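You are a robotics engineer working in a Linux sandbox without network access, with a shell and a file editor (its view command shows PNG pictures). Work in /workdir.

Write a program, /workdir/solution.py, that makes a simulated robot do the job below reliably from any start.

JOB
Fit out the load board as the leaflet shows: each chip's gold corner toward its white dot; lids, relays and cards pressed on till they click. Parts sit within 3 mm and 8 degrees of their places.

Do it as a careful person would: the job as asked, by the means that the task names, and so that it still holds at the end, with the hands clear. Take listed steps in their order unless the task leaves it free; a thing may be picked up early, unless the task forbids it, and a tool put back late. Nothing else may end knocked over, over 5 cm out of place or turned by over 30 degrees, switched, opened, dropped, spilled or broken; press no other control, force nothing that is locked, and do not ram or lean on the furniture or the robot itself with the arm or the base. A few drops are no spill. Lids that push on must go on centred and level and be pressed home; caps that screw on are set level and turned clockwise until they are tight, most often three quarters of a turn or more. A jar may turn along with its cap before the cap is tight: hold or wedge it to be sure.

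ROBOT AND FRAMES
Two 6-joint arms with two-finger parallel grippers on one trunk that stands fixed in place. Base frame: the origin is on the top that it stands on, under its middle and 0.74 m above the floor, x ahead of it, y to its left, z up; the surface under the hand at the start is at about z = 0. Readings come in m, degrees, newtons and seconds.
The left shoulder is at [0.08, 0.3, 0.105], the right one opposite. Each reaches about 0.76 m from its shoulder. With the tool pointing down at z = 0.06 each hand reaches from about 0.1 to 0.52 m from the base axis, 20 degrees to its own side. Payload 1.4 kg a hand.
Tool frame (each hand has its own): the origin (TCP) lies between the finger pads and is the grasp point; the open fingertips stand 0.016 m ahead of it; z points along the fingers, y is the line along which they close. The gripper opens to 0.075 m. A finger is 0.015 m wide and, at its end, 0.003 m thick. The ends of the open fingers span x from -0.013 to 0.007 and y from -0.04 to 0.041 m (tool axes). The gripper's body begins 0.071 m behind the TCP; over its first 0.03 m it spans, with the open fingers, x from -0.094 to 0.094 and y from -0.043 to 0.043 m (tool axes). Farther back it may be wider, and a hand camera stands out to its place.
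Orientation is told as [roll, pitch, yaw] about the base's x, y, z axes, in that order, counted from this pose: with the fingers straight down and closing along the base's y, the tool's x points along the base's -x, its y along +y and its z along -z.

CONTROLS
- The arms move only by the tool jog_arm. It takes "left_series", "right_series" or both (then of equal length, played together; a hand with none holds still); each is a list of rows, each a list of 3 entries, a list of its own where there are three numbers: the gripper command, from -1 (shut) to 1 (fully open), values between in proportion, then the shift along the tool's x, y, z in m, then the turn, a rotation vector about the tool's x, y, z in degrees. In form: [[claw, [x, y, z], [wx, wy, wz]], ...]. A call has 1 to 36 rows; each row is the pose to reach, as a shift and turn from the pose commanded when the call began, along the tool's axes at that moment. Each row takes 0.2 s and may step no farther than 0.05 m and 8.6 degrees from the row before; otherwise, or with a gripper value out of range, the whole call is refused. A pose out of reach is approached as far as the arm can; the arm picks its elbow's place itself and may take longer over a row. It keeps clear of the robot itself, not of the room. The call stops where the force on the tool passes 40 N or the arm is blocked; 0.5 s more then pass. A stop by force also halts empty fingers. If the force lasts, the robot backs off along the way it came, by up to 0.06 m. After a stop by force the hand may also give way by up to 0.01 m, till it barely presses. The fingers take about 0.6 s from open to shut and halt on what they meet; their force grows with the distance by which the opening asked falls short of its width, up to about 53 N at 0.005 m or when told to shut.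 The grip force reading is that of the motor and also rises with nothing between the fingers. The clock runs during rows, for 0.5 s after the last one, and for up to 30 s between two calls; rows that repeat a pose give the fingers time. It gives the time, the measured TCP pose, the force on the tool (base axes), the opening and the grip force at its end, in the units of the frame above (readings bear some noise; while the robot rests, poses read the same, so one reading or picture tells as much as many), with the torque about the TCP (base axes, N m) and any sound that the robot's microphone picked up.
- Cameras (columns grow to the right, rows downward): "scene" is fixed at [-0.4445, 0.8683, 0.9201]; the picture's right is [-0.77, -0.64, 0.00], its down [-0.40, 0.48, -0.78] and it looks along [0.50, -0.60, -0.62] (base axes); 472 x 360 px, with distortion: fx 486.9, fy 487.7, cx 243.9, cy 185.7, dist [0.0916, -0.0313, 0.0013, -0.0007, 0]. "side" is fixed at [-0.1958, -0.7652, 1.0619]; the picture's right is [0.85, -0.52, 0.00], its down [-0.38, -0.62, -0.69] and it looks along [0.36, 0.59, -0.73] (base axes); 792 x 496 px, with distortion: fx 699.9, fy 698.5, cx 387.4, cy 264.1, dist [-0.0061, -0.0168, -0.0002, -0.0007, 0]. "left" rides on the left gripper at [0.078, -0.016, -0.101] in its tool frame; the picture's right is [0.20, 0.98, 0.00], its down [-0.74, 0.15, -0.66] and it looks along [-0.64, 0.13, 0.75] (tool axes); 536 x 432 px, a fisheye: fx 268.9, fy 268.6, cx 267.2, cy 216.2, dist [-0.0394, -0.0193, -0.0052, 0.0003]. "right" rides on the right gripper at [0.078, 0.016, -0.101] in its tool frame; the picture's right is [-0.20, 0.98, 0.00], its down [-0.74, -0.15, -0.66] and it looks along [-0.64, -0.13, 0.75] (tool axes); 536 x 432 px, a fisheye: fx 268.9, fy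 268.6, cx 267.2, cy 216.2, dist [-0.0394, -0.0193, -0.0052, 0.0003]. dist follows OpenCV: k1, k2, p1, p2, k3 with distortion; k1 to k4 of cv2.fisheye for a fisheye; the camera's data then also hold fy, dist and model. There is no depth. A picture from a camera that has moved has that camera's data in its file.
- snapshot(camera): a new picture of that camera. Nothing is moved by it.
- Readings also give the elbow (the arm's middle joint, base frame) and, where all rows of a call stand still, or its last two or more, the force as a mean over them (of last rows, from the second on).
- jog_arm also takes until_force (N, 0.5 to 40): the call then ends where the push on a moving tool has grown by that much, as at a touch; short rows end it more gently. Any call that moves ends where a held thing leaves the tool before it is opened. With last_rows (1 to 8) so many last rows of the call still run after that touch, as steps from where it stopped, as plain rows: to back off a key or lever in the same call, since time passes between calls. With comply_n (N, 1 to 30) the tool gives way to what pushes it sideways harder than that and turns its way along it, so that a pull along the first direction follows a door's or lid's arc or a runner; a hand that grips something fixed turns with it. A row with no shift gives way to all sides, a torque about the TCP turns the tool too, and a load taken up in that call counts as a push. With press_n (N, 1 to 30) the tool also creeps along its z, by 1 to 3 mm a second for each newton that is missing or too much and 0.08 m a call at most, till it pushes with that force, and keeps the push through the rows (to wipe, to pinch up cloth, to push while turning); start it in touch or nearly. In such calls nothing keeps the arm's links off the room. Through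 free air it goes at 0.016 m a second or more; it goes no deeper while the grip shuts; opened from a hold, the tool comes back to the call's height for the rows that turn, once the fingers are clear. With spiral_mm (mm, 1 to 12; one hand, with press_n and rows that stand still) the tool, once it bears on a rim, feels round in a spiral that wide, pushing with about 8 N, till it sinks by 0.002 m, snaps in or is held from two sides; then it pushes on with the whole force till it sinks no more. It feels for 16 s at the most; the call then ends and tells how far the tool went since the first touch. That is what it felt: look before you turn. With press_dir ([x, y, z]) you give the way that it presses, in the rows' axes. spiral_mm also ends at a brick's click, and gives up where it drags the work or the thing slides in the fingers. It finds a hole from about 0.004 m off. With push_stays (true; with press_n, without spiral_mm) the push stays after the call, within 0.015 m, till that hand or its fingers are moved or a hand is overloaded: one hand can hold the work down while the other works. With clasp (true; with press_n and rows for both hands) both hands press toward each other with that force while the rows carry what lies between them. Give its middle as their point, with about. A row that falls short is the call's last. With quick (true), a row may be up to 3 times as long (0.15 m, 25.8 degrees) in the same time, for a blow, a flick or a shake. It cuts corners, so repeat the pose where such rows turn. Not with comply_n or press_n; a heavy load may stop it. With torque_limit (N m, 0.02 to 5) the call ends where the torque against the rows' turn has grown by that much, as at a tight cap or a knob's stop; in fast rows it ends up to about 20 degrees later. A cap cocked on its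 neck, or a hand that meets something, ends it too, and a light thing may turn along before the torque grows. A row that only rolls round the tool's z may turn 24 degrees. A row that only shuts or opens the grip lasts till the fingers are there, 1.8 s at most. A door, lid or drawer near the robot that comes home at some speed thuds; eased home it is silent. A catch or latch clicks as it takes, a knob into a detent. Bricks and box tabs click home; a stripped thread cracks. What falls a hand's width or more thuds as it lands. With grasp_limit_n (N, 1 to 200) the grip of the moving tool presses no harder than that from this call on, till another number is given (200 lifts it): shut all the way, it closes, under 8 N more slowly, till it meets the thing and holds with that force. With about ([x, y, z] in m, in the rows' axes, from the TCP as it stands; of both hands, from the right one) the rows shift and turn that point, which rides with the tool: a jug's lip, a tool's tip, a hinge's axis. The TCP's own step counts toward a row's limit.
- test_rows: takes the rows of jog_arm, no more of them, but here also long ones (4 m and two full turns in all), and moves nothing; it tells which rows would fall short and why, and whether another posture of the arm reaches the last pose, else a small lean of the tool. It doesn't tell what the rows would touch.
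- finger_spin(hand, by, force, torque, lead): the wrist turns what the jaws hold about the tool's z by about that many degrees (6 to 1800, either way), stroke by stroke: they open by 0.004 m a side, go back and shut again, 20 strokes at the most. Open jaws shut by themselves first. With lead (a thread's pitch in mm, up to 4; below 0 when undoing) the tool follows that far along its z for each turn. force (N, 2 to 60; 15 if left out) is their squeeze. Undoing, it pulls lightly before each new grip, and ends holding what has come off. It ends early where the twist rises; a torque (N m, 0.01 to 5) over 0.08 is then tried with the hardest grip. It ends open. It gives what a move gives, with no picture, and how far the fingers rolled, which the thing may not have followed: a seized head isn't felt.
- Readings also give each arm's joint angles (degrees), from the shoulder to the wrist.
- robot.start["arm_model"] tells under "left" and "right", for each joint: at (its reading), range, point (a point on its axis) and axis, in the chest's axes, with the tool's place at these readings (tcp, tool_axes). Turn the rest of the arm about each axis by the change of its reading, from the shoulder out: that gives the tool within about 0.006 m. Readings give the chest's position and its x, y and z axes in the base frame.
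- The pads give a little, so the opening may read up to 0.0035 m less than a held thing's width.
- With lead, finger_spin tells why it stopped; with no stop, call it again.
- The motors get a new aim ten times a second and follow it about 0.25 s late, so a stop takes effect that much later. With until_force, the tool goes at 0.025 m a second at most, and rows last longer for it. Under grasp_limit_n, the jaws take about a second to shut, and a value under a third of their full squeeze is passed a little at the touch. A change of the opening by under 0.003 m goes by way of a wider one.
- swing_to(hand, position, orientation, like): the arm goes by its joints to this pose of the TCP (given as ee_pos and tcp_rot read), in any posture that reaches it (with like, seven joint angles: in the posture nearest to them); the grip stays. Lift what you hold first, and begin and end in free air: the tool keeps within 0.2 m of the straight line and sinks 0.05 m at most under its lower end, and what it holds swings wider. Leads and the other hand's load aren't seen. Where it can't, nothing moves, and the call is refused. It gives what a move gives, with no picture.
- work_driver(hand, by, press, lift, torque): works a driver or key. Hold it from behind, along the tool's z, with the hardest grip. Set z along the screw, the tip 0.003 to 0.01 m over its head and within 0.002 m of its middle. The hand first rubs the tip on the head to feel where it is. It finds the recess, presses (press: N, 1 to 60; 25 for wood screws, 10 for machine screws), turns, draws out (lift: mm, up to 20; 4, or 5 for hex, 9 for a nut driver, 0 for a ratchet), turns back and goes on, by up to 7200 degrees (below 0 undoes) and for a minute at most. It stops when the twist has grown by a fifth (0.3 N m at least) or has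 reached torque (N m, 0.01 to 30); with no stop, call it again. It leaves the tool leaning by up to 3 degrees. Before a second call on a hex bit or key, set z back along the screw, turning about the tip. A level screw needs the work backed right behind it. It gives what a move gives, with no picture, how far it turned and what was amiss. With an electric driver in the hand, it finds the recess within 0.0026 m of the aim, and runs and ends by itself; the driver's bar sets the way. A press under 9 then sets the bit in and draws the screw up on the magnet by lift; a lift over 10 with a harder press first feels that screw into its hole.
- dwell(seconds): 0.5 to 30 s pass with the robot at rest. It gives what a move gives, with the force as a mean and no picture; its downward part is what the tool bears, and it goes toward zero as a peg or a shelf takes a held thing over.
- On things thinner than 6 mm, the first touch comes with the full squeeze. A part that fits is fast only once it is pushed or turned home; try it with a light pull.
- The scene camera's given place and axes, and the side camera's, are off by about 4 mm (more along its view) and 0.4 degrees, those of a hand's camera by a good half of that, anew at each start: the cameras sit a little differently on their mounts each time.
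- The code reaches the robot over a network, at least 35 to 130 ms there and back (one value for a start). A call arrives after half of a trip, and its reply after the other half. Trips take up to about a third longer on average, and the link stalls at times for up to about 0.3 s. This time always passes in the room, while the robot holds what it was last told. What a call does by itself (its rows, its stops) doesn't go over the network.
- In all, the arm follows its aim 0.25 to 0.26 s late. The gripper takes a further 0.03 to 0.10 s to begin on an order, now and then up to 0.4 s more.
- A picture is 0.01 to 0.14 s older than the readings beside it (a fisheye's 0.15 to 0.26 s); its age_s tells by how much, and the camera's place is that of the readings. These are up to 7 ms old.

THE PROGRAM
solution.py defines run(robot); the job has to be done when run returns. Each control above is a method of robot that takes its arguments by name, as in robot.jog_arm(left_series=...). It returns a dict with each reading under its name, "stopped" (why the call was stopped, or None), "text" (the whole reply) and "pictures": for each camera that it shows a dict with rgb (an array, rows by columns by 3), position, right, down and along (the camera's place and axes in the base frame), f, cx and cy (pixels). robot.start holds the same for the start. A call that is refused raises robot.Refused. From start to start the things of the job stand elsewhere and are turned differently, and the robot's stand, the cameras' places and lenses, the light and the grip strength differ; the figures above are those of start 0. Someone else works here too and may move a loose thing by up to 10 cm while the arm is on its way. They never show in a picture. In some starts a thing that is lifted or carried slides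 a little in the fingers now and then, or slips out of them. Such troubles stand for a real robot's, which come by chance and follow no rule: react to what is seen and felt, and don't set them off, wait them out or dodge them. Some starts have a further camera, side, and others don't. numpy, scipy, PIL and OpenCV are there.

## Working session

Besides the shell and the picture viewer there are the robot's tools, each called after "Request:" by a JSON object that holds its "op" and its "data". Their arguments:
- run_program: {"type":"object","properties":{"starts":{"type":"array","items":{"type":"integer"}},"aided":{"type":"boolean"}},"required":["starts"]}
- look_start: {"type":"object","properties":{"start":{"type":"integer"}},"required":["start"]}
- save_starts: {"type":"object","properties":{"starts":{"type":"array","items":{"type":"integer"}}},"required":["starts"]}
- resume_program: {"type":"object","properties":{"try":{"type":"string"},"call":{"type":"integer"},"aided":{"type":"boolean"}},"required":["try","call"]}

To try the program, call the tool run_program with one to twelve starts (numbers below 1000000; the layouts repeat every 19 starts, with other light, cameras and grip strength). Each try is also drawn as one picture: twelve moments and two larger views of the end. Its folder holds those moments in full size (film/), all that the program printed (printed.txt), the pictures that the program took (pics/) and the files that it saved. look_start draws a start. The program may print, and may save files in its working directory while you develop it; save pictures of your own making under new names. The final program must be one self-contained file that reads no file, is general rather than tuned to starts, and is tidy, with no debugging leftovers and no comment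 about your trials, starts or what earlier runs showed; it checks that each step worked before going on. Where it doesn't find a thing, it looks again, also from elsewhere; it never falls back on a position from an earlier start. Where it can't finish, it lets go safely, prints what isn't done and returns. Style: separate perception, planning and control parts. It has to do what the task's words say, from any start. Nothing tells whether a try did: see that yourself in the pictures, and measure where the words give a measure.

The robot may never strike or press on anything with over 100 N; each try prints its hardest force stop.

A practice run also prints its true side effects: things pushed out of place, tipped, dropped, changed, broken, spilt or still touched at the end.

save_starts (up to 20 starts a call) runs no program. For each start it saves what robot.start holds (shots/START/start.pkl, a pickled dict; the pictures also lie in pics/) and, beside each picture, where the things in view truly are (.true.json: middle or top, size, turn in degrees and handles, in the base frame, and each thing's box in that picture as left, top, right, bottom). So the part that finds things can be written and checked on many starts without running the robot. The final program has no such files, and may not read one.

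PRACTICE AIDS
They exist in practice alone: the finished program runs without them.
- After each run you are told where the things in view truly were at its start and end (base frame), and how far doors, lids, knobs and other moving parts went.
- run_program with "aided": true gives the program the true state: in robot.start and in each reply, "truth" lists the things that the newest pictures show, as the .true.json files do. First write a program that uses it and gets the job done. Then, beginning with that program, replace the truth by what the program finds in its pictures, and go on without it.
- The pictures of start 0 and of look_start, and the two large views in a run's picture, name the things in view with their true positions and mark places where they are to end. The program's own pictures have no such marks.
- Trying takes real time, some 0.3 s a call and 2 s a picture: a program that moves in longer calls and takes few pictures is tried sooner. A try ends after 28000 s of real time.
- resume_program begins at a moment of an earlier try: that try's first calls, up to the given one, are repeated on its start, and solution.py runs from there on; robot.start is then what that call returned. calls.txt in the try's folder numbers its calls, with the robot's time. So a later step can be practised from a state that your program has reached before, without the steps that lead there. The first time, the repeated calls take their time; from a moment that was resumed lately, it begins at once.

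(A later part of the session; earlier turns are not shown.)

```bash
cd /workdir; cat src/c_kit.py; cat src/d_view.py
```

```text
from b_robot import *


# ======================================================================================================================
# The kit and the leaflet's steps
# ======================================================================================================================
# The board's frame lies in the middle of its top, x away from the robot. A part's frame lies in the middle of its
# underside and is parallel to the board's when the part is seated.

BOARD_SIZE, BASE_SIZE = np.array([123.5, 249.5]), np.array([133.3, 261.0])
BOARD_TOP, TRAY_TOP = 14.3, 14.0
SITE_X, SITES_Y, PIN_Y, PIN_TOP = -26.0, (44.0, -44.0), 22.0, 30.0
SOCKET_X, SOCKETS_Y, SOCKET_TOP = 40.0, (57.0, 19.0, -19.0, -57.0), 8.3
SLOTS_Y, SLOT_TOP, SLOT_SIDE = (108.0, -108.0), 11.5, 5.95
HANDLE_MIDDLE = 41.7
TRAY_SLOTS = ((74, 42), (74, -42))
TRAY_HOLES = ((26, 60), (26, -60))
TRAY_POCKETS = ((-72, 60), (-72, 20), (-72, -20), (-72, -60))
TRAY_PEDESTALS, PEDESTAL_TOP = ((-18, 24), (-18, -24)), 22.0


def board_shape():
    shape = Shape(3.0)
    shape.solid(0, 0, *BOARD_SIZE, -3.6, 0)
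    shape.rectangle(0, 0, 0, *BOARD_SIZE)
    shape.solid(0, 0, *BASE_SIZE, -BOARD_TOP, -3.6)
    shape.rectangle(0, 0, -3.6, *BASE_SIZE)
    for y in SITES_Y:
        shape.rectangle(SITE_X, y, 0, 22.1, 22.1)
        shape.rectangle(SITE_X, y, 0, 44.6, 58.8, drawn=True)
        shape.circle(SITE_X - 28, y + 25.1, 0, 3.1)
        for side in (-1, 1):
            shape.rod(SITE_X, y + side * PIN_Y, 2.5, 0, PIN_TOP)
    for y in SOCKETS_Y:
        shape.box(SOCKET_X, y, 17.95, 22.8, 0, SOCKET_TOP)
        shape.rectangle(SOCKET_X, y, SOCKET_TOP, 8.6, 14.85)
    for y in SLOTS_Y:
        shape.box(0, y, 67.7, 2 * SLOT_SIDE, 0, SLOT_TOP)
        shape.rectangle(0, y, SLOT_TOP, 56.7, 3.0)
    return shape


def tray_shape():
    shape = Shape(3.5)
    shape.box(0, 0, 183.6, 163.6, 0, TRAY_TOP)
    for x, y in TRAY_SLOTS:
        shape.rectangle(x, y, TRAY_TOP, 2.6, 58)
    for x, y in TRAY_HOLES:
        shape.circle(x, y, TRAY_TOP, 9.7)
    for x, y in TRAY_POCKETS:
        shape.rectangle(x, y, TRAY_TOP, 9.5, 15.5)
    for x, y in TRAY_PEDESTALS:
        shape.solid(x, y, 16, 16, TRAY_TOP, PEDESTAL_TOP - 0.5)
    return shape


def with_pin_holes(shape, top):
    for side in (-1, 1):
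        shape.circle(0, side * PIN_Y, top, 2.8)
    return shape


def block_shape():
    shape = Shape(1.8)
    shape.box(0, 0, 41.75, 55.9, 0.15, 9.8)
    shape.box(0, 0, 19.75, 19.75, 9.8, 16.55)
    return with_pin_holes(shape, 9.8)


def nest_shape():
    shape, (wide, long, top, floor, pocket, mouth, channel) = Shape(1.8), (20.93, 27.93, 12.8, 3.66, 13.95, 15.74, 10.92)
    shape.solid(0, 0, 2 * wide, 2 * long, 0.3, floor)
    shape.rectangle(0, 0, 0.3, 2 * wide, 2 * long)
    shape.rectangle(0, 0, floor, 21.5, 21.5)
    for side in (-1, 1):
        shape.solid(0, side * (long + pocket + 1) / 2, 2 * wide, long - pocket - 1, 0.3, top)
        rim, foot = ([(wide, channel), (inner, channel), (inner, inner), (-inner, inner), (-inner, channel), (-wide, channel)]
                     for inner in (mouth, pocket))
        shape.loop([(x, side * y, top) for x, y in [(wide, long), *rim, (-wide, long)]])
        for start, end in zip(foot, foot[1:]):
            shape.line((start[0], side * start[1], floor), (end[0], side * end[1], floor))
        shape.line((side * wide, -channel, floor), (side * wide, channel, floor))
        for end in (-1, 1):
            shape.solid(end * (pocket + wide) / 2, side * (channel + long) / 2, wide - pocket, long - channel, 0.3, top)
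            shape.line((end * wide, side * long, 0.3), (end * wide, side * long, top))
            shape.line((end * wide, side * channel, floor), (end * wide, side * channel, top))
    return with_pin_holes(shape, top)


def chip_shape():
    shape = Shape(1.5)
    for size, bottom, top, edge in ((26.9, 0, 1.5, 0), (25.55, 1.5, 5, 5)):
        shape.solid(0, 0, size, size, bottom, top)
        shape.rectangle(0, 0, edge, size, size)
    shape.rectangle(4.0, -1.4, 5, 8.5, 19.4)
    shape.line((-1.05, 12.7, 5), (-12.7, 1.05, 5))
    return shape


def lid_shape():
    shape = Shape(1.8)
    shape.box(0, 0, 41.8, 56.0, 0.3, 8.7)
    shape.circle(0, 0, 8.7, 9.33)
    return with_pin_holes(shape, 8.7)


def sink_shape():
    shape = Shape(1.5)
    shape.cylinder(0, 0, 16.05, 11.9, 28)
    shape.rod(0, 0, 8.5, 0, 11.9)
    return shape


def relay_shape():
    shape = Shape(1.5)
    shape.box(0, 0, 15.6, 20.6, 8.4, 29.8)
    shape.solid(0, 0, 7.6, 13.6, 0, 8.4)
    shape.rectangle(0, 0, 0.2, 7.6, 13.6)
    return shape


def card_shape():
    shape = Shape(1.8)
    shape.box(0, 0, 55.9, 10.5, 36.35, 47)
    shape.box(0, 0, 56, 1.6, 0, 36.35)
    for x, y in lattice((-12.1, 12.1), (-1.5, 1.5)):
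        shape.box(x, y, 12.8, 1.35, 16.8, 28)
    return shape


def finger_shape():
    """The outlines of the open fingers, in the tool frame."""
    shape = Shape(3.0)
    for side in (-1, 1):
        for ends in ((TIP_INNER, TIP_OUTER), (TIP_OUTER, KNUCKLE), (KNUCKLE, FINGER_SHOULDER), (TIP_BACK, FINGER_BACK),
                     (TIP_INNER, FINGER_FRONT)):
            shape.line(*finger_points(ends, side, FULL_OPENING))
    return shape


BOARD, TRAY, FINGERS = board_shape(), tray_shape(), finger_shape()

# A way to hold a part: the jaws close along its y turned by heading, on two faces of that width and length that reach
# from bottom to top. Of two ways, the one with the lower cost is preferred.
Hold = namedtuple("Hold", "heading width length bottom top cost")

# symmetry: how many turns about z leave the part the same. lies: the ways it may lie on the table, likeliest first.
# homes: its places on the tray. entry: the height over the board at which it meets its seat's rim or pins.
# bore: the radius of a hole through its middle.
Kind = namedtuple("Kind", "name colour shape symmetry lies homes holds entry clicks bore", defaults=(0.0,))
Step = namedtuple("Step", "name kind seat base")

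UPRIGHT, OVERTURNED, ON_SIDE, ON_END = np.eye(4), turn_x(180), turn_y(90), turn_x(90)
ROUND = 12


def plate(name, colour, shape, top, clicks):
    return Kind(name, colour, shape, 2, (UPRIGHT, OVERTURNED, ON_SIDE, ON_END), (),
                (Hold(0, 56, 42, 0, top, 0.0), Hold(90, 42, 56, 0, top, 0.2)), PIN_TOP, clicks)


def relay(colour):
    return Kind(colour + " relay", colour, relay_shape(), 2, (UPRIGHT, ON_SIDE, ON_END, OVERTURNED),
                tuple(shift(x, y, 6) for x, y in TRAY_POCKETS),
                (Hold(0, 21, 16, 8, 30, 0.0), Hold(90, 16, 21, 8, 30, 0.0)), SOCKET_TOP, True)


def card(colour):
    return Kind(colour + " card", colour + " or gold", card_shape(), 2, (turn_x(82.3), OVERTURNED, ON_SIDE),
                tuple(shift(x, y, 4.5) @ turn_z(90) for x, y in TRAY_SLOTS),
                (Hold(90, 56, 10.5, 36.4, 47, 0.0), Hold(0, 10.5, 56, 36.4, 47, 4.0)), SLOT_TOP, True)


BLOCK = plate("contact block", "tan", block_shape(), 10, False)
NEST = plate("chip nest", "blue", nest_shape(), 13, False)._replace(holds=(Hold(0, 56, 42, 0, 13, 0.0),))
LID = plate("socket lid", "black", lid_shape(), 9, True)._replace(bore=9.3)
CHIP = Kind("chip", "black or gold", chip_shape(), 1, (UPRIGHT, OVERTURNED),
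            tuple(shift(x, y, PEDESTAL_TOP) @ turn_z(heading) for x, y in TRAY_PEDESTALS for heading in (0, 90, 180, 270)),
            (Hold(0, 27, 27, -2.5, 5, 0.0), Hold(90, 27, 27, -2.5, 5, 0.0)), 23.0, False)
SINK = Kind("heat sink", "white", sink_shape(), ROUND, (UPRIGHT, OVERTURNED, ON_SIDE),
            tuple(shift(x, y, 4) for x, y in TRAY_HOLES),
            tuple(Hold(heading, 32, 8, 12, 28, 0.0) for heading in range(0, 180, 30)), 32.0, False)
ORANGE_RELAY, WHITE_RELAY = relay("orange"), relay("white")
CARDS = (card("red"), card("yellow"))


def leaflet_steps():
    """The steps in the leaflet's order; a step's base is the step that it builds on."""
    steps, below = [], (None, None)
    for kind, height in ((BLOCK, 0.0), (NEST, 10.0), (CHIP, 16.8), (LID, 23.0), (SINK, 22.0)):
        names = [f"{kind.name} on site {number}" for number in (1, 2)]
        steps += [Step(name, kind, shift(SITE_X, y, height), base) for name, y, base in zip(names, SITES_Y, below)]
        below = names
    for number, (kind, y) in enumerate(zip((ORANGE_RELAY, WHITE_RELAY, ORANGE_RELAY, ORANGE_RELAY), SOCKETS_Y), 1):
        steps.append(Step(f"{kind.name} in K{number}", kind, shift(SOCKET_X, y, 0.3), None))
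    for number, (kind, y) in enumerate(zip(CARDS, SLOTS_Y), 1):
        steps.append(Step(f"{kind.name} in J{number}", kind, shift(0, y, 1.5), None))
    return steps


STEPS = leaflet_steps()
KINDS = list({step.kind.name: step.kind for step in STEPS}.values())


def twins(kind):
    """The turns that leave a part the same."""
    return [turn_z(360 * index / kind.symmetry) for index in range(kind.symmetry)]


def resting(kind, turn, x, y, floor=0.0):
    """The pose of a part that lies turned in this way with its middle over a spot."""
    place = turn @ pose(position=-kind.shape.middle())
    return shift(x, y, floor + 0.15 - apply(place, kind.shape.vertices())[:, 2].min()) @ place
from c_kit import *


# ======================================================================================================================
# Perception: pictures and the poses of known shapes in them
# ======================================================================================================================

GRIPPER_ROW = 305
IMAGE_CIRCLE = 256

Fit = namedtuple("Fit", "pose information support count")
Prior = namedtuple("Prior", "pose frame spread")
Edges = namedtuple("Edges", "points pixels normals offsets strengths apart")


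def lookup(image, pixels, interpolation=cv2.INTER_LINEAR):
    """The image's values at an array of pixels of any shape."""
    count = pixels.size // 2
    flat = np.zeros((count // 1024 + 1) * 1024 * 2, np.float32)
    flat[:2 * count] = pixels.ravel()
    values = cv2.remap(image, flat.reshape(-1, 1024, 2), None, interpolation)
    return values.reshape(-1, *image.shape[2:])[:count].reshape(*pixels.shape[:-1], *image.shape[2:])


class View:
    """A hand camera's picture, with the arm's state at the time."""

    def __init__(self, picture, hand, joints, swing_side, opening):
        self.rgb = np.ascontiguousarray(picture["rgb"])
        self.focal, self.centre = np.array([picture["f"], picture["fy"]]), np.array([picture["cx"], picture["cy"]])
        self.distortion = picture["dist"]
        self.hand, self.joints, self.swing_side, self.opening = hand, joints, swing_side, opening
        self.tool = self.camera = self.to_camera = self.zones = self.table_colour = None

    def locate(self, tool, mount):
        """Sets where the picture was taken from, and marks what the gripper covers."""
        self.tool, self.camera = tool, tool @ mount
        self.to_camera = invert(self.camera)
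        self.zones = np.ones(self.rgb.shape[:2], np.uint8)
        cv2.circle(self.zones, tuple(self.centre.round().astype(int)), IMAGE_CIRCLE, 0, -1)
        self.zones[:3] = self.zones[GRIPPER_ROW:] = 1
        for side, mark in ((-1, 2), (1, 4)):
            finger = np.zeros_like(self.zones)
            for piece in FINGER_PIECES:
                pixels = self.project(apply(tool, finger_points(piece, side, self.opening)))
                cv2.fillConvexPoly(finger, cv2.convexHull(pixels.round().astype(np.int32)), mark)
            self.zones |= cv2.dilate(finger, np.ones((7, 7), np.uint8))

    @property
    def eye(self):
        return self.camera[:3, 3]

    def project(self, points):
        local = apply(self.to_camera, points)
        aside = np.hypot(local[..., 0], local[..., 1]) + 1e-9
        angle = np.minimum(np.arctan2(aside, local[..., 2]), 1.3)
        square, (k1, k2, k3, k4) = angle * angle, self.distortion
        scale = angle * (1 + square * (k1 + square * (k2 + square * (k3 + square * k4)))) / aside
        return local[..., :2] * scale[..., None] * self.focal + self.centre

    def pixel_size(self, points):
        return norm(points - self.eye) / self.focal[0]

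    def zone_at(self, pixels):
        columns = np.clip(pixels[..., 0].round().astype(int), 0, self.zones.shape[1] - 1)
        return self.zones[np.clip(pixels[..., 1].round().astype(int), 0, self.zones.shape[0] - 1), columns]

    def shows(self, points, held=False):
        """Which points the gripper leaves in sight; of a held thing, the fingers hide little."""
        zone = self.zone_at(self.project(points))
        if not held:
            return zone == 0
        local, eye = apply(invert(self.tool), points), apply(invert(self.tool), self.eye)
        hidden = zone & 1 > 0
        for side, mark in ((-1, 2), (1, 4)):
            behind = (side * local[:, 1] > self.opening / 2 - 1.5) | (side * eye[1] > self.opening / 2 - 1)
            hidden |= (zone & mark > 0) & (local[:, 0] < 9) & behind
        return ~hidden


def visible_edges(view, shape, place, others=(), held=False):
    """The shape's edge points in sight: points and tangents in its own frame, and which are drawn lines."""
    eye = apply(invert(place), view.eye)
    points, tangents, drawn = shape.edges(eye)
    world = apply(place, points)
    keep = np.flatnonzero(view.shows(world, held) & (norm(np.cross(tangents, unit(points - eye))) > 0.3))
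    keep = keep[~shape.blocks(eye, points[keep])]
    for other, other_place in others:
        back = invert(other_place)
        keep = keep[~other.blocks(apply(back, view.eye), apply(back, world[keep]), 0.985, 0.6)]
    return points[keep], tangents[keep], drawn[keep]


def image_normals(view, place, points, tangents):
    pixels = view.project(apply(place, points))
    along = unit(view.project(apply(place, points + 0.1 * tangents)) - pixels)
    return pixels, np.c_[-along[:, 1], along[:, 0]]


def stand_apart(points, tangents, pixels, normals, least=2.8):
    """Which edge points have no other edge running close beside them in the picture."""
    pairs = cKDTree(pixels).query_pairs(least + 1.5, output_type="ndarray")
    first, second = np.vstack([pairs, pairs[:, ::-1]]).T
    close = ((abs(np.sum((pixels[second] - pixels[first]) * normals[first], 1)) < least)
             & (abs(np.sum(normals[first] * normals[second], 1)) > 0.6)
             & (norm(np.cross(points[second] - points[first], tangents[first])) > 1))
    return ~np.isin(np.arange(len(points)), first[close])


def find_edges(view, place, samples, reach):
    """Searches across each edge point for the three clearest steps in the picture."""
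    points, tangents, drawn = samples
    pixels, normals = image_normals(view, place, points, tangents)
    steps = np.arange(-reach - 3, reach + 3.01, 0.5)
    across = pixels[:, None] + normals[:, None] * steps[:, None]
    along = normals[:, None, ::-1] * (1, -1)
    profiles = lookup(view.rgb, np.stack([across - along, across, across + along]), cv2.INTER_CUBIC).mean(0)
    response = norm(gaussian_filter1d(profiles, 1.6, axis=1, order=1)) * 2 / np.sqrt(3)
    if drawn.any():
        grey = profiles[drawn].mean(2)
        response[drawn] = np.maximum(0, gaussian_filter1d(grey, 2, axis=1) - gaussian_filter1d(grey, 4, axis=1))
    before, here, after = response[:, 5:-7], response[:, 6:-6], response[:, 7:-5]
    offsets = steps[6:-6] + 0.25 * (before - after) / np.minimum(before - 2 * here + after, -1e-9)
    strengths = np.where((here > before) & (here >= after) & (here > 1.2), here, 0)
    best = np.argsort(-strengths, 1)[:, :3]
    strengths, offsets = np.take_along_axis(strengths, best, 1), np.take_along_axis(offsets, best, 1)
    offsets[strengths <= 0.2 * strengths[:, :1]] = 99
    return Edges(points, pixels, normals, offsets, strengths, stand_apart(points, tangents, pixels, normals))


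def edge_jacobian(view, place, points, normals):
    """How far each edge point moves across its edge for a twist of the shape."""
    moved = view.project(apply(place, points + np.vstack([np.zeros(3), 0.01 * np.eye(3)])[:, None]))
    gradient = np.sum((moved[1:] - moved[0]) * normals, 2).T / 0.01
    return np.c_[gradient, np.cross(points, gradient)]


def prior_terms(prior, place):
    """The prior's weighted residual and its derivative by a twist of the shape."""
    weights = 1 / (np.asarray(prior.spread) * TWIST_UNITS)
    into = invert(prior.frame) @ place
    return weights * to_twist(into @ invert(prior.pose) @ prior.frame), weights[:, None] * adjoint(into)


def refine(views, shape, place, prior, others=(), held=False, reaches=(4, 2.5, 2)):
    """Fits a shape's edges to those in the pictures, starting near its pose."""
    fit = Fit(place, np.zeros((6, 6)), 0.0, 0)
    for reach in reaches:
        samples = [(view, visible_edges(view, shape, place, others, held)) for view in views]
        found = [(view, find_edges(view, place, seen, reach)) for view, seen in samples if len(seen[0]) > 3]
        if not found:
            break
        jacobian = np.vstack([edge_jacobian(view, place, edges.points, edges.normals) for view, edges in found])
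        edges = Edges(*map(np.concatenate, zip(*[edges for _, edges in found])))
        prior_residual, prior_jacobian = prior_terms(prior, place)
        twist, rows = np.zeros(6), np.arange(len(jacobian))
        for scale in reach * np.array([0.7, 0.55, 0.45, 0.35, 0.3, 0.25]):
            nearest = abs(edges.offsets - (jacobian @ twist)[:, None]).argmin(1)
            offsets, strengths = edges.offsets[rows, nearest], edges.strengths[rows, nearest]
            residual = offsets - jacobian @ twist
            weights = 2 * strengths ** 2 / (strengths ** 2 + 9) / (1 + (residual / scale) ** 2) ** 2
            weights *= np.where(edges.apart, 1, 0.15) * (offsets < 50)
            information = jacobian.T @ (jacobian * weights[:, None])
            twist = np.linalg.solve(information + prior_jacobian.T @ prior_jacobian,
                                    jacobian.T @ (weights * np.minimum(offsets, 50)) - prior_jacobian.T @ prior_residual)
        place = place @ from_twist(twist)
        support = np.average(np.exp(-(residual / 0.9) ** 2), weights=np.where(edges.apart, 1, 0.3))
        fit = Fit(place, information, support, len(rows))
    return fit
```

```bash
cd /workdir; cat src/m_handling.py
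```

```text
from l_survey import *


# ======================================================================================================================
# Control: taking a part, setting it down and seating it
# ======================================================================================================================

DOWN = np.array([0.0, 0.0, -1.0])
CLICK = "heard: snap"
PRESS_STEP, PRESS_STEPS, DRAG_FORCE = 4.0, 7, 4.5
ENTERED = 2.8
LIGHT_GRIP, FULL_GRIP = 2.5, 200.0


class Lost(Exception):
    """A part is not where it was thought to be."""


def press_till_click(arm, point, floor):
    """Pushes down at a point, harder and harder, till a catch takes or the tool sinks under a floor; tells whether it took."""
    for _ in range(PRESS_STEPS):
        if CLICK in arm.sounds or arm.tool[2, 3] < floor:
            break
        arm.push(point, PRESS_STEP * DOWN)
        log('   press', arm.tool[:3, 3], arm.reply[arm.hand + '_wrist_force'], CLICK in arm.sounds)  #D
    return CLICK in arm.sounds


class Errand:
    """Work of one hand on one part."""

    def __init__(self, cell, part, hand):
        self.cell, self.part, self.kind, self.hand, self.arm = cell, part, part.kind, hand, cell.arms[hand]
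        self.view, self.aim = None, self.arm.tool

    @property
    def dropped(self):
        return False

    def travel(self, tool):
        self.cell.travel(self.hand, self.cell.calibration.joints(self.hand, tool))

    def rise(self, height):
        """Lifts the tool straight up, as far as the arm reaches."""
        def reaches(tool):
            joints = self.cell.calibration.joints(self.hand, tool)
            return min(joint_margin(joints), robot_clearance(self.hand, joints, np.vstack([BODY_SKIN, fingers]))) > 0

        fingers = finger_skin(self.arm.opening)
        tools = [shift(z=step) @ self.arm.tool for step in np.linspace(height, 0, 8)]
        self.arm.straight(next(filter(reaches, tools), tools[-1]))

    def give_up(self):
        self.arm.relax()
        self.rise(np.clip(70 - self.arm.tool[2, 3], 10, 40))

    def let_go(self):
        self.arm.rest()

    def inspect(self, tool, opening):
        """Looks at the part from close by; tells whether it lies about as it was thought to."""
        self.arm.set_opening(opening)
        self.travel(tool)
        self.view, before = self.arm.look(), self.part.pose
        match = look_closely(self.kind, self.view, before, self.cell.things(self.part))
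        log(' inspect', match.quality, tw(invert(before) @ match.pose) if match.pose is not None else '')  #D
        show('inspect ' + self.kind.name, self.view, (self.kind.shape, before if match.pose is None else match.pose, self.cell.things(self.part), False))  #D
        if match.quality < FAIR_MATCH:
            raise Lost(f"the {self.kind.name} is not where it was seen")
        self.part.pose = match.pose
        return norm(match.pose[:3, 3] - before[:3, 3]) < 8 and angle_between(match.pose, before) < 6


class Touching(Errand):
    """Presses on a part or drags it with the fingertips."""

    def __init__(self, cell, part, touch):
        super().__init__(cell, part, touch.hand)
        self.touch = touch

    def drag(self):
        before, way, self.aim = self.part.middle, self.touch.way, self.touch.tool
        self.part.detours += 1
        if not self.inspect(shift(z=LIFT + 10) @ self.touch.tool, self.touch.opening):
            return
        tool = pose(position=self.part.middle - before) @ self.touch.tool
        self.arm.straight(shift(z=12) @ tool, shift(z=5) @ tool)
        self.arm.settle(shift(z=5) @ tool, 1.2)
        self.arm.straight(shift(z=-3) @ tool, step=3, free=False)
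        log(' touched', tw(invert(tool) @ self.arm.tool), self.arm.reply[self.hand + '_wrist_force'])  #D
        self.part.pose = pose(position=self.draw(tool, way) * unit(way)) @ self.part.pose
        self.arm.relax()
        self.rise(LIFT + 10)

    def draw(self, start, way):
        """Bears lightly on the part and pulls as hard as it takes to move it along a way; tells how far it went."""
        done, pull = 0.0, 2.0
        while done < norm(way) - 3 and pull < 2 * DRAG_FORCE:
            tool = pose(position=min(done + 14, norm(way) + 2) * unit(way)) @ start
            lead = self.arm.deflection(apply(self.arm.tool, (0, 0, TIP_INNER[2])), DRAG_FORCE * DOWN + pull * unit(way))
            self.arm.follow([self.cell.calibration.joints(self.hand, tool) + lead], free=False)
            before, done = done, (self.arm.tool - start)[:3, 3] @ unit(way)
            pull += 1.0 * (done < before + 8)
            log(' dragged', done, pull, (self.arm.tool - start)[:3, 3], way, self.arm.reply[self.hand + '_wrist_force'])  #D
        return done

    def press(self):
        """Presses a part home; tells whether it clicked."""
        tool = self.touch.tool
        self.arm.set_opening(self.touch.opening)
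        self.travel(shift(z=LIFT) @ tool)
        self.view = self.arm.look()
        board = locate_board(self.view, self.cell.board, self.cell.things()[1:])
        tool = (self.cell.board if board is None else board) @ invert(self.cell.board) @ tool
        self.arm.straight(shift(z=14) @ tool)
        self.arm.settle(shift(z=14) @ tool, 0.8)
        self.arm.sounds = ""
        self.arm.straight(shift(z=-3) @ tool, step=3, free=False)
        clicked = press_till_click(self.arm, apply(self.arm.tool, (0, 0, TIP_INNER[2])), tool[2, 3] - 5)
        self.arm.relax()
        self.rise(LIFT + 10)
        return clicked


class Handling(Errand):
    """Takes a part and brings it to its seat or to a place on the way."""

    def __init__(self, cell, part, move):
        super().__init__(cell, part, move.hand)
        self.move, self.grip, self.width = move, move.grip.frame, move.grip.hold.width
        self.board, self.origin, self.gripping = cell.board, part.pose, False

    @property
    def held(self):
        """The part's pose while it is in the hand."""
        return self.arm.tool @ invert(self.grip)

    @property
    def holding(self):
        return self.gripping and self.arm.opening > self.width - 5

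    @property
    def dropped(self):
        return self.gripping and not self.holding

    def check_hold(self):
        self.part.pose = self.held
        if not self.holding:
            raise Lost(f"the {self.kind.name} slipped out of the fingers")

    def carry(self, place):
        """Takes the part through free air to a pose."""
        load = apply(invert(self.grip), self.kind.shape.outline())
        self.cell.travel(self.hand, self.cell.calibration.joints(self.hand, place @ self.grip), load, self.part)
        self.check_hold()

    def approach(self):
        self.aim = self.part.pose @ self.move.skew @ self.grip
        return self.inspect(look_pose(self.aim), self.move.opening)

    def take(self):
        place = self.part.pose @ self.move.skew
        self.origin = place
        tool, rise = place @ self.grip, rise_over(self.cell.terrain(self.part), self.kind, place)
        self.arm.straight(shift(z=14) @ tool, shift(z=7) @ tool, shift(z=3) @ tool, shift(z=1) @ tool)
        self.arm.settle(tool, 0.8)
        log(' down', tw(invert(tool) @ self.arm.tool))  #D
        if self.arm.tool[2, 3] > tool[2, 3] + 3.5 or norm(self.arm.tool[:3, 3] - tool[:3, 3]) > 5:
            raise Stopped("the fingers met something")
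        self.arm.set_opening(0)
        log(' closed', self.arm.opening, tw(invert(tool) @ self.arm.tool))  #D
        if not -4.5 < self.arm.opening - self.width < 2.5 + angle_between(self.move.skew, np.eye(4)) / 3:
            raise Stopped("the fingers missed the part")
        slide = to_twist(invert(tool) @ self.arm.tool) * (1, 0, 1, 0, 1, 0)
        self.grip, self.gripping = self.grip @ from_twist(slide), True
        self.rise(rise + 6)
        self.check_hold()

    def sight_held(self, grips=()):
        """Takes a picture and learns from it how the part sits in the fingers."""
        self.view = self.arm.look()
        keep('held', (self.kind, self.view, self.held))  #D
        match = locate_held(self.kind, self.view, self.held, [(BOARD, self.board)] + self.cell.seated_things(self.board),
                            [self.arm.tool @ invert(grip) for grip in grips])
        log('  held', match.quality, 0, tw(invert(self.arm.tool @ pose(position=PAD_MIDDLE)) @ match.pose @ invert(self.held) @ self.arm.tool @ pose(position=PAD_MIDDLE)))  #D
        if match.quality > POOR_MATCH:
            self.grip = invert(match.pose) @ self.arm.tool

    def release(self, rise):
        self.arm.relax()
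        self.part.pose, self.gripping = self.held, False
        self.arm.set_opening(self.arm.opening + RELEASE_GAP + 1)
        self.rise(rise)

    def set_down(self, place):
        rise, self.aim = rise_over(self.cell.terrain(self.part), self.kind, place), place @ self.grip
        self.carry(shift(z=rise) @ place)
        self.sight_held()
        show('stage ' + self.kind.name, self.view, (self.kind.shape, self.held, (), True))  #D
        self.arm.straight(shift(z=9) @ place @ self.grip)
        self.arm.settle(shift(z=9) @ place @ self.grip, 2, 1)
        self.arm.straight(shift(z=-4) @ place @ self.grip, step=3, free=False)
        log(' set down', tw(invert(place) @ self.held), (self.held - place)[:3, 3])  #D
        self.check_hold()
        if self.held[2, 3] - place[2, 3] > 7:
            self.cell.felt.append((self.kind.shape, place))
            raise Stopped("the spot is taken")
        self.release(rise + 10)
        self.part.pose = pose(position=(self.part.pose - place)[:3, 3] * (1, 1, 0)) @ place

    def swivel(self):
        """Turns a card in a light grip till it hangs straight from the fingers, with its foot against a wall."""
        cost, wall = best_wall(self.cell.spaces(self.part)[self.hand], self.kind, self.grip)
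        log('  wall', cost, None if wall is None else wall[:3, 3])  #D
        if wall is None:
            raise Stopped("there is no room to stand the card up")
        start = swivel_way(self.board @ wall, self.grip, [0])[0]
        self.carry(shift(z=LIFT + 4) @ start @ invert(self.grip))
        self.sight_held()
        self.sight_board()
        show('before swivel', self.view, (self.kind.shape, self.held, (), True), (BOARD, self.board, self.cell.seated_things(self.board) + [(self.kind.shape, self.held)], False), z=1.6)  #D
        shares, away, tilt = np.linspace(0, 1, 12), (self.board @ wall)[:3, 1], abs(tilt_of(self.grip))
        way = swivel_way(self.board @ wall, self.grip, shares)
        self.arm.straight(pose(position=5 * away - 2 * DOWN) @ way[0])
        self.arm.set_opening(0, grasp_limit_n=LIGHT_GRIP)
        log('  loosened', self.offset(wall), self.arm.opening, self.arm.reply[self.hand + '_grip_force'])  #D
        try:
            self.arm.straight(*[pose(position=-4 * away + (7 - 10 * share) * DOWN) @ tool
                                for tool, share in zip(way, shares)], free=False)
            log('  swung', (self.arm.tool - way[-1])[:3, 3], self.arm.opening, self.arm.reply[self.hand + '_grip_force'])  #D
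            self.arm.relax()
        finally:
            self.arm.set_opening(0, grasp_limit_n=FULL_GRIP)
        grips = [swivelled(self.grip, share) for share in np.arange(1 + 20 / max(tilt, 10), -0.1, -4 / max(tilt, 10))]
        self.grip = swivelled(self.grip)
        self.arm.straight(*[pose(position=5 * away - height * DOWN) @ self.arm.tool for height in (4, 20)])
        self.sight_held(grips)
        log('  tilt', tilt_of(self.grip), apply(self.grip, PAD_MIDDLE), 'true', truth(self.arm.robot, self.kind))  #D
        show('after swivel', self.view, (self.kind.shape, self.held, (), True), z=2.5)  #D
        self.check_hold()
        if abs(tilt_of(self.grip)) > tilt / 2:
            self.cell.mishaps[self.hand].append(start)

    def sight_board(self):
        """Learns from the last picture where the board is, as this hand sees it."""
        board = locate_board(self.view, self.board, self.cell.seated_things(self.board) + [(self.kind.shape, self.held)])
        log('  board', None if board is None else tw(invert(self.board) @ board))  #D
        self.board = self.board if board is None else board

    def offset(self, seat):
        """Where the held part is, from its seat, in the board's axes."""
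        return (invert(self.board) @ self.held - seat)[:3, 3]

    def over(self, seat, height):
        """The tool's pose with the part at a height over its seat."""
        return self.board @ shift(z=height) @ seat @ self.grip

    def line_up(self, seat, height):
        """Brings the part to a height right over its seat, as seen in pictures of both."""
        for looks in range(1, 5):
            self.sight_held()
            self.sight_board()
            others = self.cell.seated_things(self.board) + [(self.kind.shape, self.held)]  #D
            show('seat ' + self.kind.name, self.view, (self.kind.shape, self.held, (), True), (BOARD, self.board, others, False), z=1.6)  #D
            tool = self.over(seat, height)
            space = self.cell.spaces(self.part)[self.hand]
            if not space.admits(space.joints(self.over(seat, 0)), self.width):
                raise Stopped("the part has turned in the fingers")
            before = norm(self.offset(seat)[:2])
            for _ in range(3):
                if norm(self.offset(seat)[:2]) > 0.45 or angle_between(self.arm.tool, tool) > 1 or self.offset(seat)[2] > height + 2:
                    self.arm.straight(shift(z=4) @ tool, tool)
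                    log('  now', self.offset(seat), angle_between(self.arm.tool, tool))  #D
            self.check_hold()
            if looks > 1 and before < 1.5:
                break

    def lies_under(self, seat, height):
        """Whether the part has clicked, or is in line with its seat and less than a height over it."""
        offset = self.offset(seat)
        return CLICK in self.arm.sounds or (offset[2] < height and norm(offset[:2]) < 3.5)

    def push_till_under(self, seat, height, steps):
        for _ in range(steps):
            if not self.lies_under(seat, height):
                self.arm.push(self.held[:3, 3], PRESS_STEP * DOWN)
                log('  pushed', self.offset(seat), self.arm.reply[self.hand + '_wrist_force'])  #D

    def push_home(self, seat):
        """Pushes a part that has entered its seat all the way in; tells whether it got there."""
        self.arm.straight(self.over(seat, -3), step=6, free=False)
        log('  home', self.offset(seat), self.arm.reply[self.hand + '_wrist_force'])  #D
        if self.kind.clicks:
            return press_till_click(self.arm, self.held[:3, 3], self.over(seat, -3)[2, 3])
        self.push_till_under(seat, 1.2, 3)
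        return self.lies_under(seat, 3)

    def insert(self, seat, entry):
        """Lowers the part into its seat, feeling for the way past the rim or pins if need be; tells whether it is home."""
        self.arm.sounds = ""
        self.arm.straight(self.over(seat, max(-2, entry - 9)), step=3, free=False)
        log('  in', self.offset(seat), entry, self.arm.reply[self.hand + '_wrist_force'])  #D
        self.push_till_under(seat, entry - ENTERED, 1)
        if self.lies_under(seat, entry - ENTERED) and self.push_home(seat):
            return True
        self.check_hold()
        self.arm.relax()
        self.arm.feel_round(DOWN, 5, 3)
        log('  spiral', self.offset(seat), self.arm.reply[self.hand + '_wrist_force'])  #D
        self.check_hold()
        return self.lies_under(seat, entry - ENTERED / 2) and self.push_home(seat)

    def seat(self, step):
        """Puts the part in its seat and lets go; tells whether it clicked."""
        seat = invert(self.cell.board) @ self.move.goal
        entry = self.kind.entry - step.seat[2, 3]
        for _ in range(3):
            if self.kind in CARDS and abs(tilt_of(self.grip)) > SLIGHT_TILT:
                self.swivel()
        self.aim = self.move.goal @ self.grip
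        self.carry(self.board @ shift(z=entry + 12) @ seat)
        for attempt in range(3):
            self.line_up(seat, entry + 2.5)
            if self.insert(seat, entry):
                break
            self.arm.relax()
            if self.kind.clicks and attempt and self.lies_under(seat, entry - ENTERED):
                break
            self.arm.straight(self.over(seat, entry + 8))
        else:
            raise Stopped("the part does not go in")
        self.release(entry + 24)
        log('  released', (invert(self.board) @ self.part.pose - seat)[:3, 3], CLICK in self.arm.sounds)  #D
        self.part.pose = self.cell.board @ seat
        return CLICK in self.arm.sounds

    def give_up(self):
        """Leaves the part in a safe place and takes the hand away."""
        if self.gripping:
            self.part.pose = self.held
        if not self.holding:
            if self.arm.opening > 3:
                self.arm.set_opening(max(self.move.opening, self.arm.opening))
            super().give_up()
            return
        self.arm.relax()
        self.rise(max(0, rise_over(self.cell.terrain(self.part), self.kind, self.held)))
        place = refuge(self.cell.spaces(self.part)[self.hand], self.kind, self.move.grip._replace(frame=self.grip),
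                       self.cell.free_spots(self.part))
        self.set_down(self.origin if place is None else place)

    def let_go(self):
        """Lowers the part straight down onto whatever is there, and opens the fingers."""
        if self.holding:
            gap = self.cell.terrain(self.part).clearance(apply(self.held, self.kind.shape.outline()), 0)
            self.arm.straight(shift(z=-gap - 3) @ self.arm.tool, free=False)
            self.release(LIFT)
```

```bash
cd /workdir; cat src/n_job.py; cat src/l_survey.py
```

```text
from m_handling import *


# ======================================================================================================================
# Control: the job
# ======================================================================================================================

MOVES_PER_STEP = 14


class Job:
    """Works through the leaflet's steps."""

    def __init__(self, robot):
        self.cell = Cell(robot)
        self.survey = Survey(self.cell)

    def spaces(self, without):
        return {hand: space for hand, space in self.cell.spaces(without).items() if hand in self.cell.hands}

    def choose(self, step):
        """The part to go for next, and the move or drag to make with it."""
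        cell = self.cell
        planners = {part: Planner(self.spaces(part), step.kind, part.pose, cell.board @ step.seat)
                    for part in cell.loose if part.kind is step.kind}
        for part in sorted(planners, key=lambda part: planners[part].promise() - part.detours):
            action = plan_action(planners[part], cell.free_spots(part), cell.tray, part.detours)
            if action:
                return part, action
        return None, None

    def confirm(self, step, view):
        """Whether a step's part shows in its seat, in this picture or else in one from elsewhere."""
        seated = [other for other in self.cell.seated.values() if other is not step]
        if sits_in_seat(step, view, self.cell.board, seated):
            return True
        return any(sits_in_seat(step, other, self.cell.board, seated)
                   for other in self.survey.overlook(apply(self.cell.board @ step.seat, flat_offsets(40, 20)), 2))

    def press_home(self, step, part):
        """Presses on a part that stands in its seat; tells whether it clicked."""
        for _ in range(2):
            touch = plan_press(self.spaces(part), step.kind, part.pose)
            log(' top press', touch and (touch.hand, touch.cost))  #D
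            if touch and Touching(self.cell, part, touch).press():
                return True
        return False

    def record(self, step, part):
        self.cell.loose.remove(part)
        self.cell.seated[step.name] = step

    def bring(self, step, errand):
        """Makes one move with a part."""
        part, move = errand.part, errand.move
        if not errand.approach():
            return
        errand.take()
        if not move.final:
            errand.set_down(move.goal)
            part.detours += 1
            return
        clicked = errand.seat(step) or (step.kind.clicks and self.press_home(step, part))
        if clicked: sits_in_seat(step, errand.arm.look(), self.cell.board, list(self.cell.seated.values()))  #D
        if not clicked and not self.confirm(step, errand.arm.look()):
            raise Lost(f"the {step.kind.name} does not sit in its seat")
        self.record(step, part)

    def adopt(self, step):
        """Takes a step as done if its part has been found in its seat."""
        for part in self.cell.loose:
            if part.kind is step.kind and in_place(step.kind, part.pose, self.cell.board @ step.seat):
                log('ADOPT', step.name)  #D
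                if step.kind.clicks:
                    self.press_home(step, part)
                self.record(step, part)
                return True
        return False

    def advance(self, step):
        """Makes the next move toward a step, and recovers if it goes wrong."""
        part, action = self.choose(step)
        if part is None:
            log('NO PLAN', [p.middle for p in self.cell.loose if p.kind is step.kind])  #D
            self.cell.loose = [other for other in self.cell.loose if other.kind is not step.kind]
            self.survey.hunt(step.kind)
            return
        log(step.name, 'at', part.middle.round(), action.hand, round(action.cost, 1), 'DRAG %s' % action.way if isinstance(action, Touch) else ('final' if action.final else 'stage %s' % action.goal[:3, 3].round(), round(lean_of(part.pose @ action.skew @ action.grip.frame)), round(lean_of(action.goal @ action.grip.frame)), action.grip.hold.width, action.opening))  #D
        errand = (Touching if isinstance(action, Touch) else Handling)(self.cell, part, action)
        try:
            if isinstance(action, Touch):
                errand.drag()
            else:
                self.bring(step, errand)
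        except (Stopped, Lost) as trouble:
            log('TROUBLE', repr(trouble), truth(errand.arm.robot, step.kind))  #D
            self.recover(errand, trouble)

    def recover(self, errand, trouble):
        """Clears the hand, and looks for the part if it is no longer known where it is."""
        lost = False
        for way_out in (errand.give_up, errand.give_up, errand.let_go, errand.give_up):
            lost = lost or isinstance(trouble, Lost) or errand.dropped
            if not lost:
                self.cell.mishaps[errand.hand].append(errand.aim)
            try:
                way_out()
                break
            except (Stopped, Lost) as further:
                log('TROUBLE again', repr(further))  #D
                trouble = further
        if lost:
            self.survey.seek(errand.part, errand.arm.look())

    def do(self, step):
        for _ in range(MOVES_PER_STEP):
            if step.name not in self.cell.seated and (step.base is None or step.base in self.cell.seated):
                try:
                    if not self.adopt(step):
                        self.advance(step)
                except Stopped as trouble:
                    log('TROUBLE outside', repr(trouble))  #D
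                    print(f"{step.name}: {trouble}")

    def work(self):
        if self.cell.board is None:
            self.survey.run()
            checkpoint(self, 'survey')  #D
        for step in STEPS * 2:
            if step.name not in self.cell.seated:
                self.do(step)
                checkpoint(self, str(STEPS.index(step)), step)  #D

    def finish(self):
        """Takes the hands out of the way, and tells what is left undone."""
        try:
            self.cell.park()
        except Stopped as trouble:
            print(f"The arms could not be parked: {trouble}")
        undone = [step.name for step in STEPS if step.name not in self.cell.seated]
        print("Not done: " + ", ".join(undone) if undone else "The board is fitted out.")


def run(robot):
    job = Job(robot)
    try:
        job.work()
    except (Unfinished, Stopped) as trouble:
        print(f"The job had to be broken off: {trouble}")
    job.finish()
from k_arm import *


# ======================================================================================================================
# Control: the survey of the table
# ======================================================================================================================

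BOARD_IN_SIGHT = 665.0


class Unfinished(Exception):
    """The job, or a step of it, cannot be done."""


class Part:
    """A part that has been found."""

    def __init__(self, kind, place):
        self.kind, self.pose = kind, place
        self.detours = 0

    @property
    def middle(self):
        return apply(self.pose, self.kind.shape.middle())


class Cell:
    """Both arms and what is known of the table."""

    def __init__(self, robot):
        self.calibration = Calibration({hand: read_mount(robot.start, hand) for hand in SIDES})
        self.arms = {hand: Arm(robot, hand, self.calibration) for hand in SIDES}
        self.surroundings, self.heights = Surroundings(), assumed_heights()
        self.tray, self.loose, self.seated = None, [], {}
        self.hands, self.working = list(SIDES), set(SIDES)
        self.mishaps, self.felt = {hand: [] for hand in SIDES}, []

    @property
    def board(self):
        return self.calibration.board

    def seated_things(self, board=None):
        return [(step.kind.shape, (self.board if board is None else board) @ step.seat) for step in self.seated.values()]

    def things(self, without=None):
        """The shapes and poses of all that is known to be on the table."""
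        things = [(shape, place) for shape, place in ((BOARD, self.board), (TRAY, self.tray)) if place is not None]
        return things + self.seated_things() + [(part.kind.shape, part.pose) for part in self.loose if part is not without]

    def missing(self, kind):
        """How many parts of a kind are neither seated nor known to lie somewhere."""
        return (sum(step.kind is kind and step.name not in self.seated for step in STEPS)
                - sum(part.kind is kind for part in self.loose))

    def terrain(self, without=None):
        return Terrain(self.heights, self.things(without) + self.felt)

    def free_spots(self, without=None):
        return free_spots(self.surroundings, self.terrain(without), self.board, 16)

    def spaces(self, without=None):
        terrain = self.terrain(without)
        return {hand: Space(hand, self.calibration, terrain, self.mishaps[hand]) for hand in SIDES}

    def travel(self, hand, joints, load=np.zeros((0, 3)), without=None):
        """Takes an arm to a posture through free air, after parking the other."""
        spaces = self.spaces(without)
        for other in self.working - {hand}:
            self._travel(spaces[other], parked_joints(other))
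        self.working = {hand}
        self._travel(spaces[hand], joints, load)

    def _travel(self, space, joints, load=np.zeros((0, 3))):
        arm = self.arms[space.hand]
        opening = max(arm.opening, arm.opening_asked)
        way, clearance = space.route(arm.joints, joints, opening, load)
        if clearance < -10 or not space.admits(joints, opening):
            raise Stopped("no clear way")
        arm.follow(way)

    def look_from(self, hand, joints):
        self.travel(hand, joints)
        if self.arms[hand].opening_asked < FULL_OPENING:
            self.arms[hand].set_opening(FULL_OPENING)
        return self.arms[hand].look()

    def park(self):
        for hand in sorted(self.working):
            self._travel(self.spaces()[hand], parked_joints(hand))
        self.working = set()


class Survey:
    """Calibrates the arms on the board and looks over the table."""

    def __init__(self, cell):
        self.cell, self.calibration = cell, cell.calibration
        self.views, self.sighted, self.traces, self.misses, self.decoys = [], [], [], [], []
        spaces = cell.spaces()
        self.viewpoints = {hand: [joints for joints in viewpoints(hand)
                                  if spaces[hand].travel_clearance(joints, FULL_OPENING, np.zeros((0, 3))) > 5]
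                           for hand in SIDES}

    def take(self, hand, joints):
        self.views.append(self.cell.look_from(hand, joints))
        return self.views[-1]

    def relocate(self):
        for view in self.views:
            self.calibration.locate(view)

    def imagined(self, hand, joints):
        """A view as it would be from a posture, without its picture."""
        view = copy.copy(next(view for view in self.views if view.hand == hand))
        view.camera = self.calibration.tool(hand, joints) @ self.calibration.mount(hand)
        view.to_camera = invert(view.camera)
        return view

    def find_board(self):
        for swing in (20, -15, 50):
            for hand, side in SIDES.items():
                self.take(hand, np.array([-side * swing, -15, 92, 78, 0, 0.0]))
            spots = blob_spots(colour_map(self.views, "green", BOARD_TOP), 124, 250, 1, MAP_CELLS[..., 0] < 400)
            if len(spots) and any(view.shows(spots[0] + flat_offsets(120, 30)).mean() > 0.6 for view in self.views):
                self.calibration.board = shift(*spots[0][:2], BOARD_TOP)
                return
        raise Unfinished("the board was not found")

    def board_share(self, view):
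        """How much of the board a view shows from near enough."""
        spots = apply(self.cell.board, lattice(np.linspace(-60, 60, 4), np.linspace(-120, 120, 7), [0]))
        return view.shows(spots).mean() * (norm(view.eye - self.cell.board[:3, 3]) < 470)

    def sight(self, view):
        """Adds a view of the board to the calibration."""
        if view not in self.sighted and self.board_share(self.calibration.locate(view)) > 0.45:
            fit = sight_board(view, self.cell.board, self.calibration.doubt(view))
            if fit is not None:
                self.calibration.add_board(view, fit)
                self.sighted.append(view)

    def calibration_postures(self, hand, count):
        """The postures with the board well in sight that tell most about the arm's errors."""
        options = []
        for joints in self.viewpoints[hand]:
            view = self.imagined(hand, joints)
            if self.board_share(view) > 0.7:
                camera, twists = self.calibration.camera_jacobian(hand, joints)
                noise = POSE_NOISE * max(1, norm(view.eye - self.cell.board[:3, 3]) / 260) ** 2
                options.append((joints, (adjoint(invert(camera)) @ twists) / noise[:, None]))
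        information, chosen = np.diag(ERROR_SPREADS ** -2), []
        for _ in range(min(count, len(options))):
            gains = [np.linalg.slogdet(information + rows.T @ rows)[1] for _, rows in options]
            joints, rows = options.pop(int(np.argmax(gains)))
            information += rows.T @ rows
            chosen.append(joints)
        return chosen

    def covering_postures(self, wanted, count, views):
        """Postures that add most to the sight of the wanted spots in these views, as pairs of hand and joints."""
        def worth(view):
            return view.shows(wanted) * np.clip((340 / norm(wanted - view.eye)) ** 2 - 0.25, 0, 1)

        options = [(hand, joints) for hand in self.cell.hands for joints in self.viewpoints[hand] if joints[4] == 0]
        worths = np.array([worth(self.imagined(*option)) for option in options])
        cover, chosen = sum((worth(view) for view in views), np.zeros(len(wanted))), []
        while len(chosen) < count:
            gains = (np.exp(-1.5 * cover) * (1 - np.exp(-1.5 * worths))).mean(1)
            if gains.max() < 0.006:
                break
            chosen.append(options[gains.argmax()])
            cover += worths[gains.argmax()]
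            worths[gains.argmax()] = 0
        return chosen

    def in_turn(self, hand, postures):
        """The postures in an order that keeps the way short."""
        postures, here = list(postures), self.cell.arms[hand].joints
        while postures:
            here = postures.pop(int(np.argmin([norm((joints - here) * (2, 1, 1, 1, 1, 1)) for joints in postures])))
            yield here

    def calibrate(self):
        cell = self.cell
        cell.hands = [hand for hand in reversed(SIDES) if norm((cell.board[:3, 3] - arm_base(hand))[:2]) < BOARD_IN_SIGHT]
        for hand in cell.hands:
            for joints in self.in_turn(hand, self.calibration_postures(hand, 6)):
                self.sight(self.take(hand, joints))
            own = [view for view in self.views if view.hand == hand]
            self.calibration.add_fingers(hand, fit_fingers(own, self.calibration.mount(hand)))
            self.relocate()
        cell.hands = [hand for hand in cell.hands if self.calibration.knows(hand)]
        self.views = [view for view in self.views if view.hand in cell.hands]
        if not cell.hands:
            raise Unfinished("the board was not found")

    def overlook(self, wanted, count, views=()):
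        """Takes pictures that, with the given ones, show the wanted spots; returns the new ones."""
        chosen, before = self.covering_postures(wanted, count, views), len(self.views)
        for hand in sorted(SIDES, key=lambda hand: hand not in self.cell.working):
            for joints in self.in_turn(hand, [joints for owner, joints in chosen if owner == hand]):
                self.take(hand, joints)
        return self.views[before:]

    def work_area(self):
        spots = lattice(np.arange(10, 620, 25), np.arange(-560, 561, 25) + self.cell.board[1, 3], [0])
        return spots[np.min([norm(spots - arm_base(hand)) for hand in self.cell.hands], 0) < 660]

    def map_surroundings(self):
        """Works out the heights of all that is not one of the known things."""
        cell = self.cell
        self.traces += cell.things()
        cell.surroundings = Surroundings()
        for view in self.views:
            cell.surroundings.add(view, self.traces)
        cell.heights = cell.surroundings.heights(cell.board)

    def find(self, kind, views, area, least=FAIR_MATCH, **options):
        """Adds the missing parts of a kind that these pictures show to the loose ones."""
        cell = self.cell
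        matches = find_parts(kind, views, cell.board, cell.tray, area, cell.missing(kind), cell.things() + self.decoys, **options)
        log(' find', kind.name, [(round(float(m.quality), 2), apply(m.pose, kind.shape.middle()).round().tolist(), round(float(m.pose[2, 2]), 2)) for m in matches]) if options or any(m.quality < GOOD_MATCH for m in matches) or len(matches) < cell.missing(kind) else 0  #D
        cell.loose += [Part(kind, match.pose) for match in matches if match.quality > least]

    def hunt(self, kind, last_place=None, views=()):
        """Looks for the missing parts of a kind: in the pictures at hand, round a last place, then all over the table."""
        cell, views = self.cell, list(views)
        rounds = [(self.work_area(), 14, True, GOOD_MATCH), (self.work_area(), 0, True, FAIR_MATCH)]
        if last_place is not None:
            spot = apply(last_place, kind.shape.middle()) * (1, 1, 0)
            near, distances = spot + flat_offsets(130, 26), norm(MAP_CELLS - spot)
            rounds = [(near, 0, distances < 140, GOOD_MATCH), (near, 3, distances < 170, GOOD_MATCH)] + rounds
        for wanted, count, area, least in rounds:
            if cell.missing(kind) and count:
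                views += self.overlook(wanted, count, views)
            if cell.missing(kind) and views:
                self.find(kind, views, area & cell.surroundings.open_area(), least, thorough=True, last_place=last_place)
        if cell.missing(kind):
            self.decoys = []
        self.map_surroundings()

    def seek(self, part, view):
        """Looks for a part that is not where it was thought to be. A place that has misled twice is passed over."""
        if any(norm(part.middle - spot) < 12 for spot in self.misses):
            self.decoys.append((part.kind.shape, part.pose))
        self.misses.append(part.middle)
        self.cell.loose.remove(part)
        self.hunt(part.kind, part.pose, [view])

    def run(self):
        cell = self.cell
        self.find_board()
        self.calibrate()
        self.overlook(self.work_area(), 16, self.views)
        for view in self.views:
            self.sight(view)
        self.relocate()
        tray = find_tray(self.views, cell.board)
        cell.tray = tray.pose if tray.quality > FAIR_MATCH else None
        self.map_surroundings()
        for kind in KINDS:
            self.find(kind, self.views, cell.surroundings.open_area())
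        self.map_surroundings()
```

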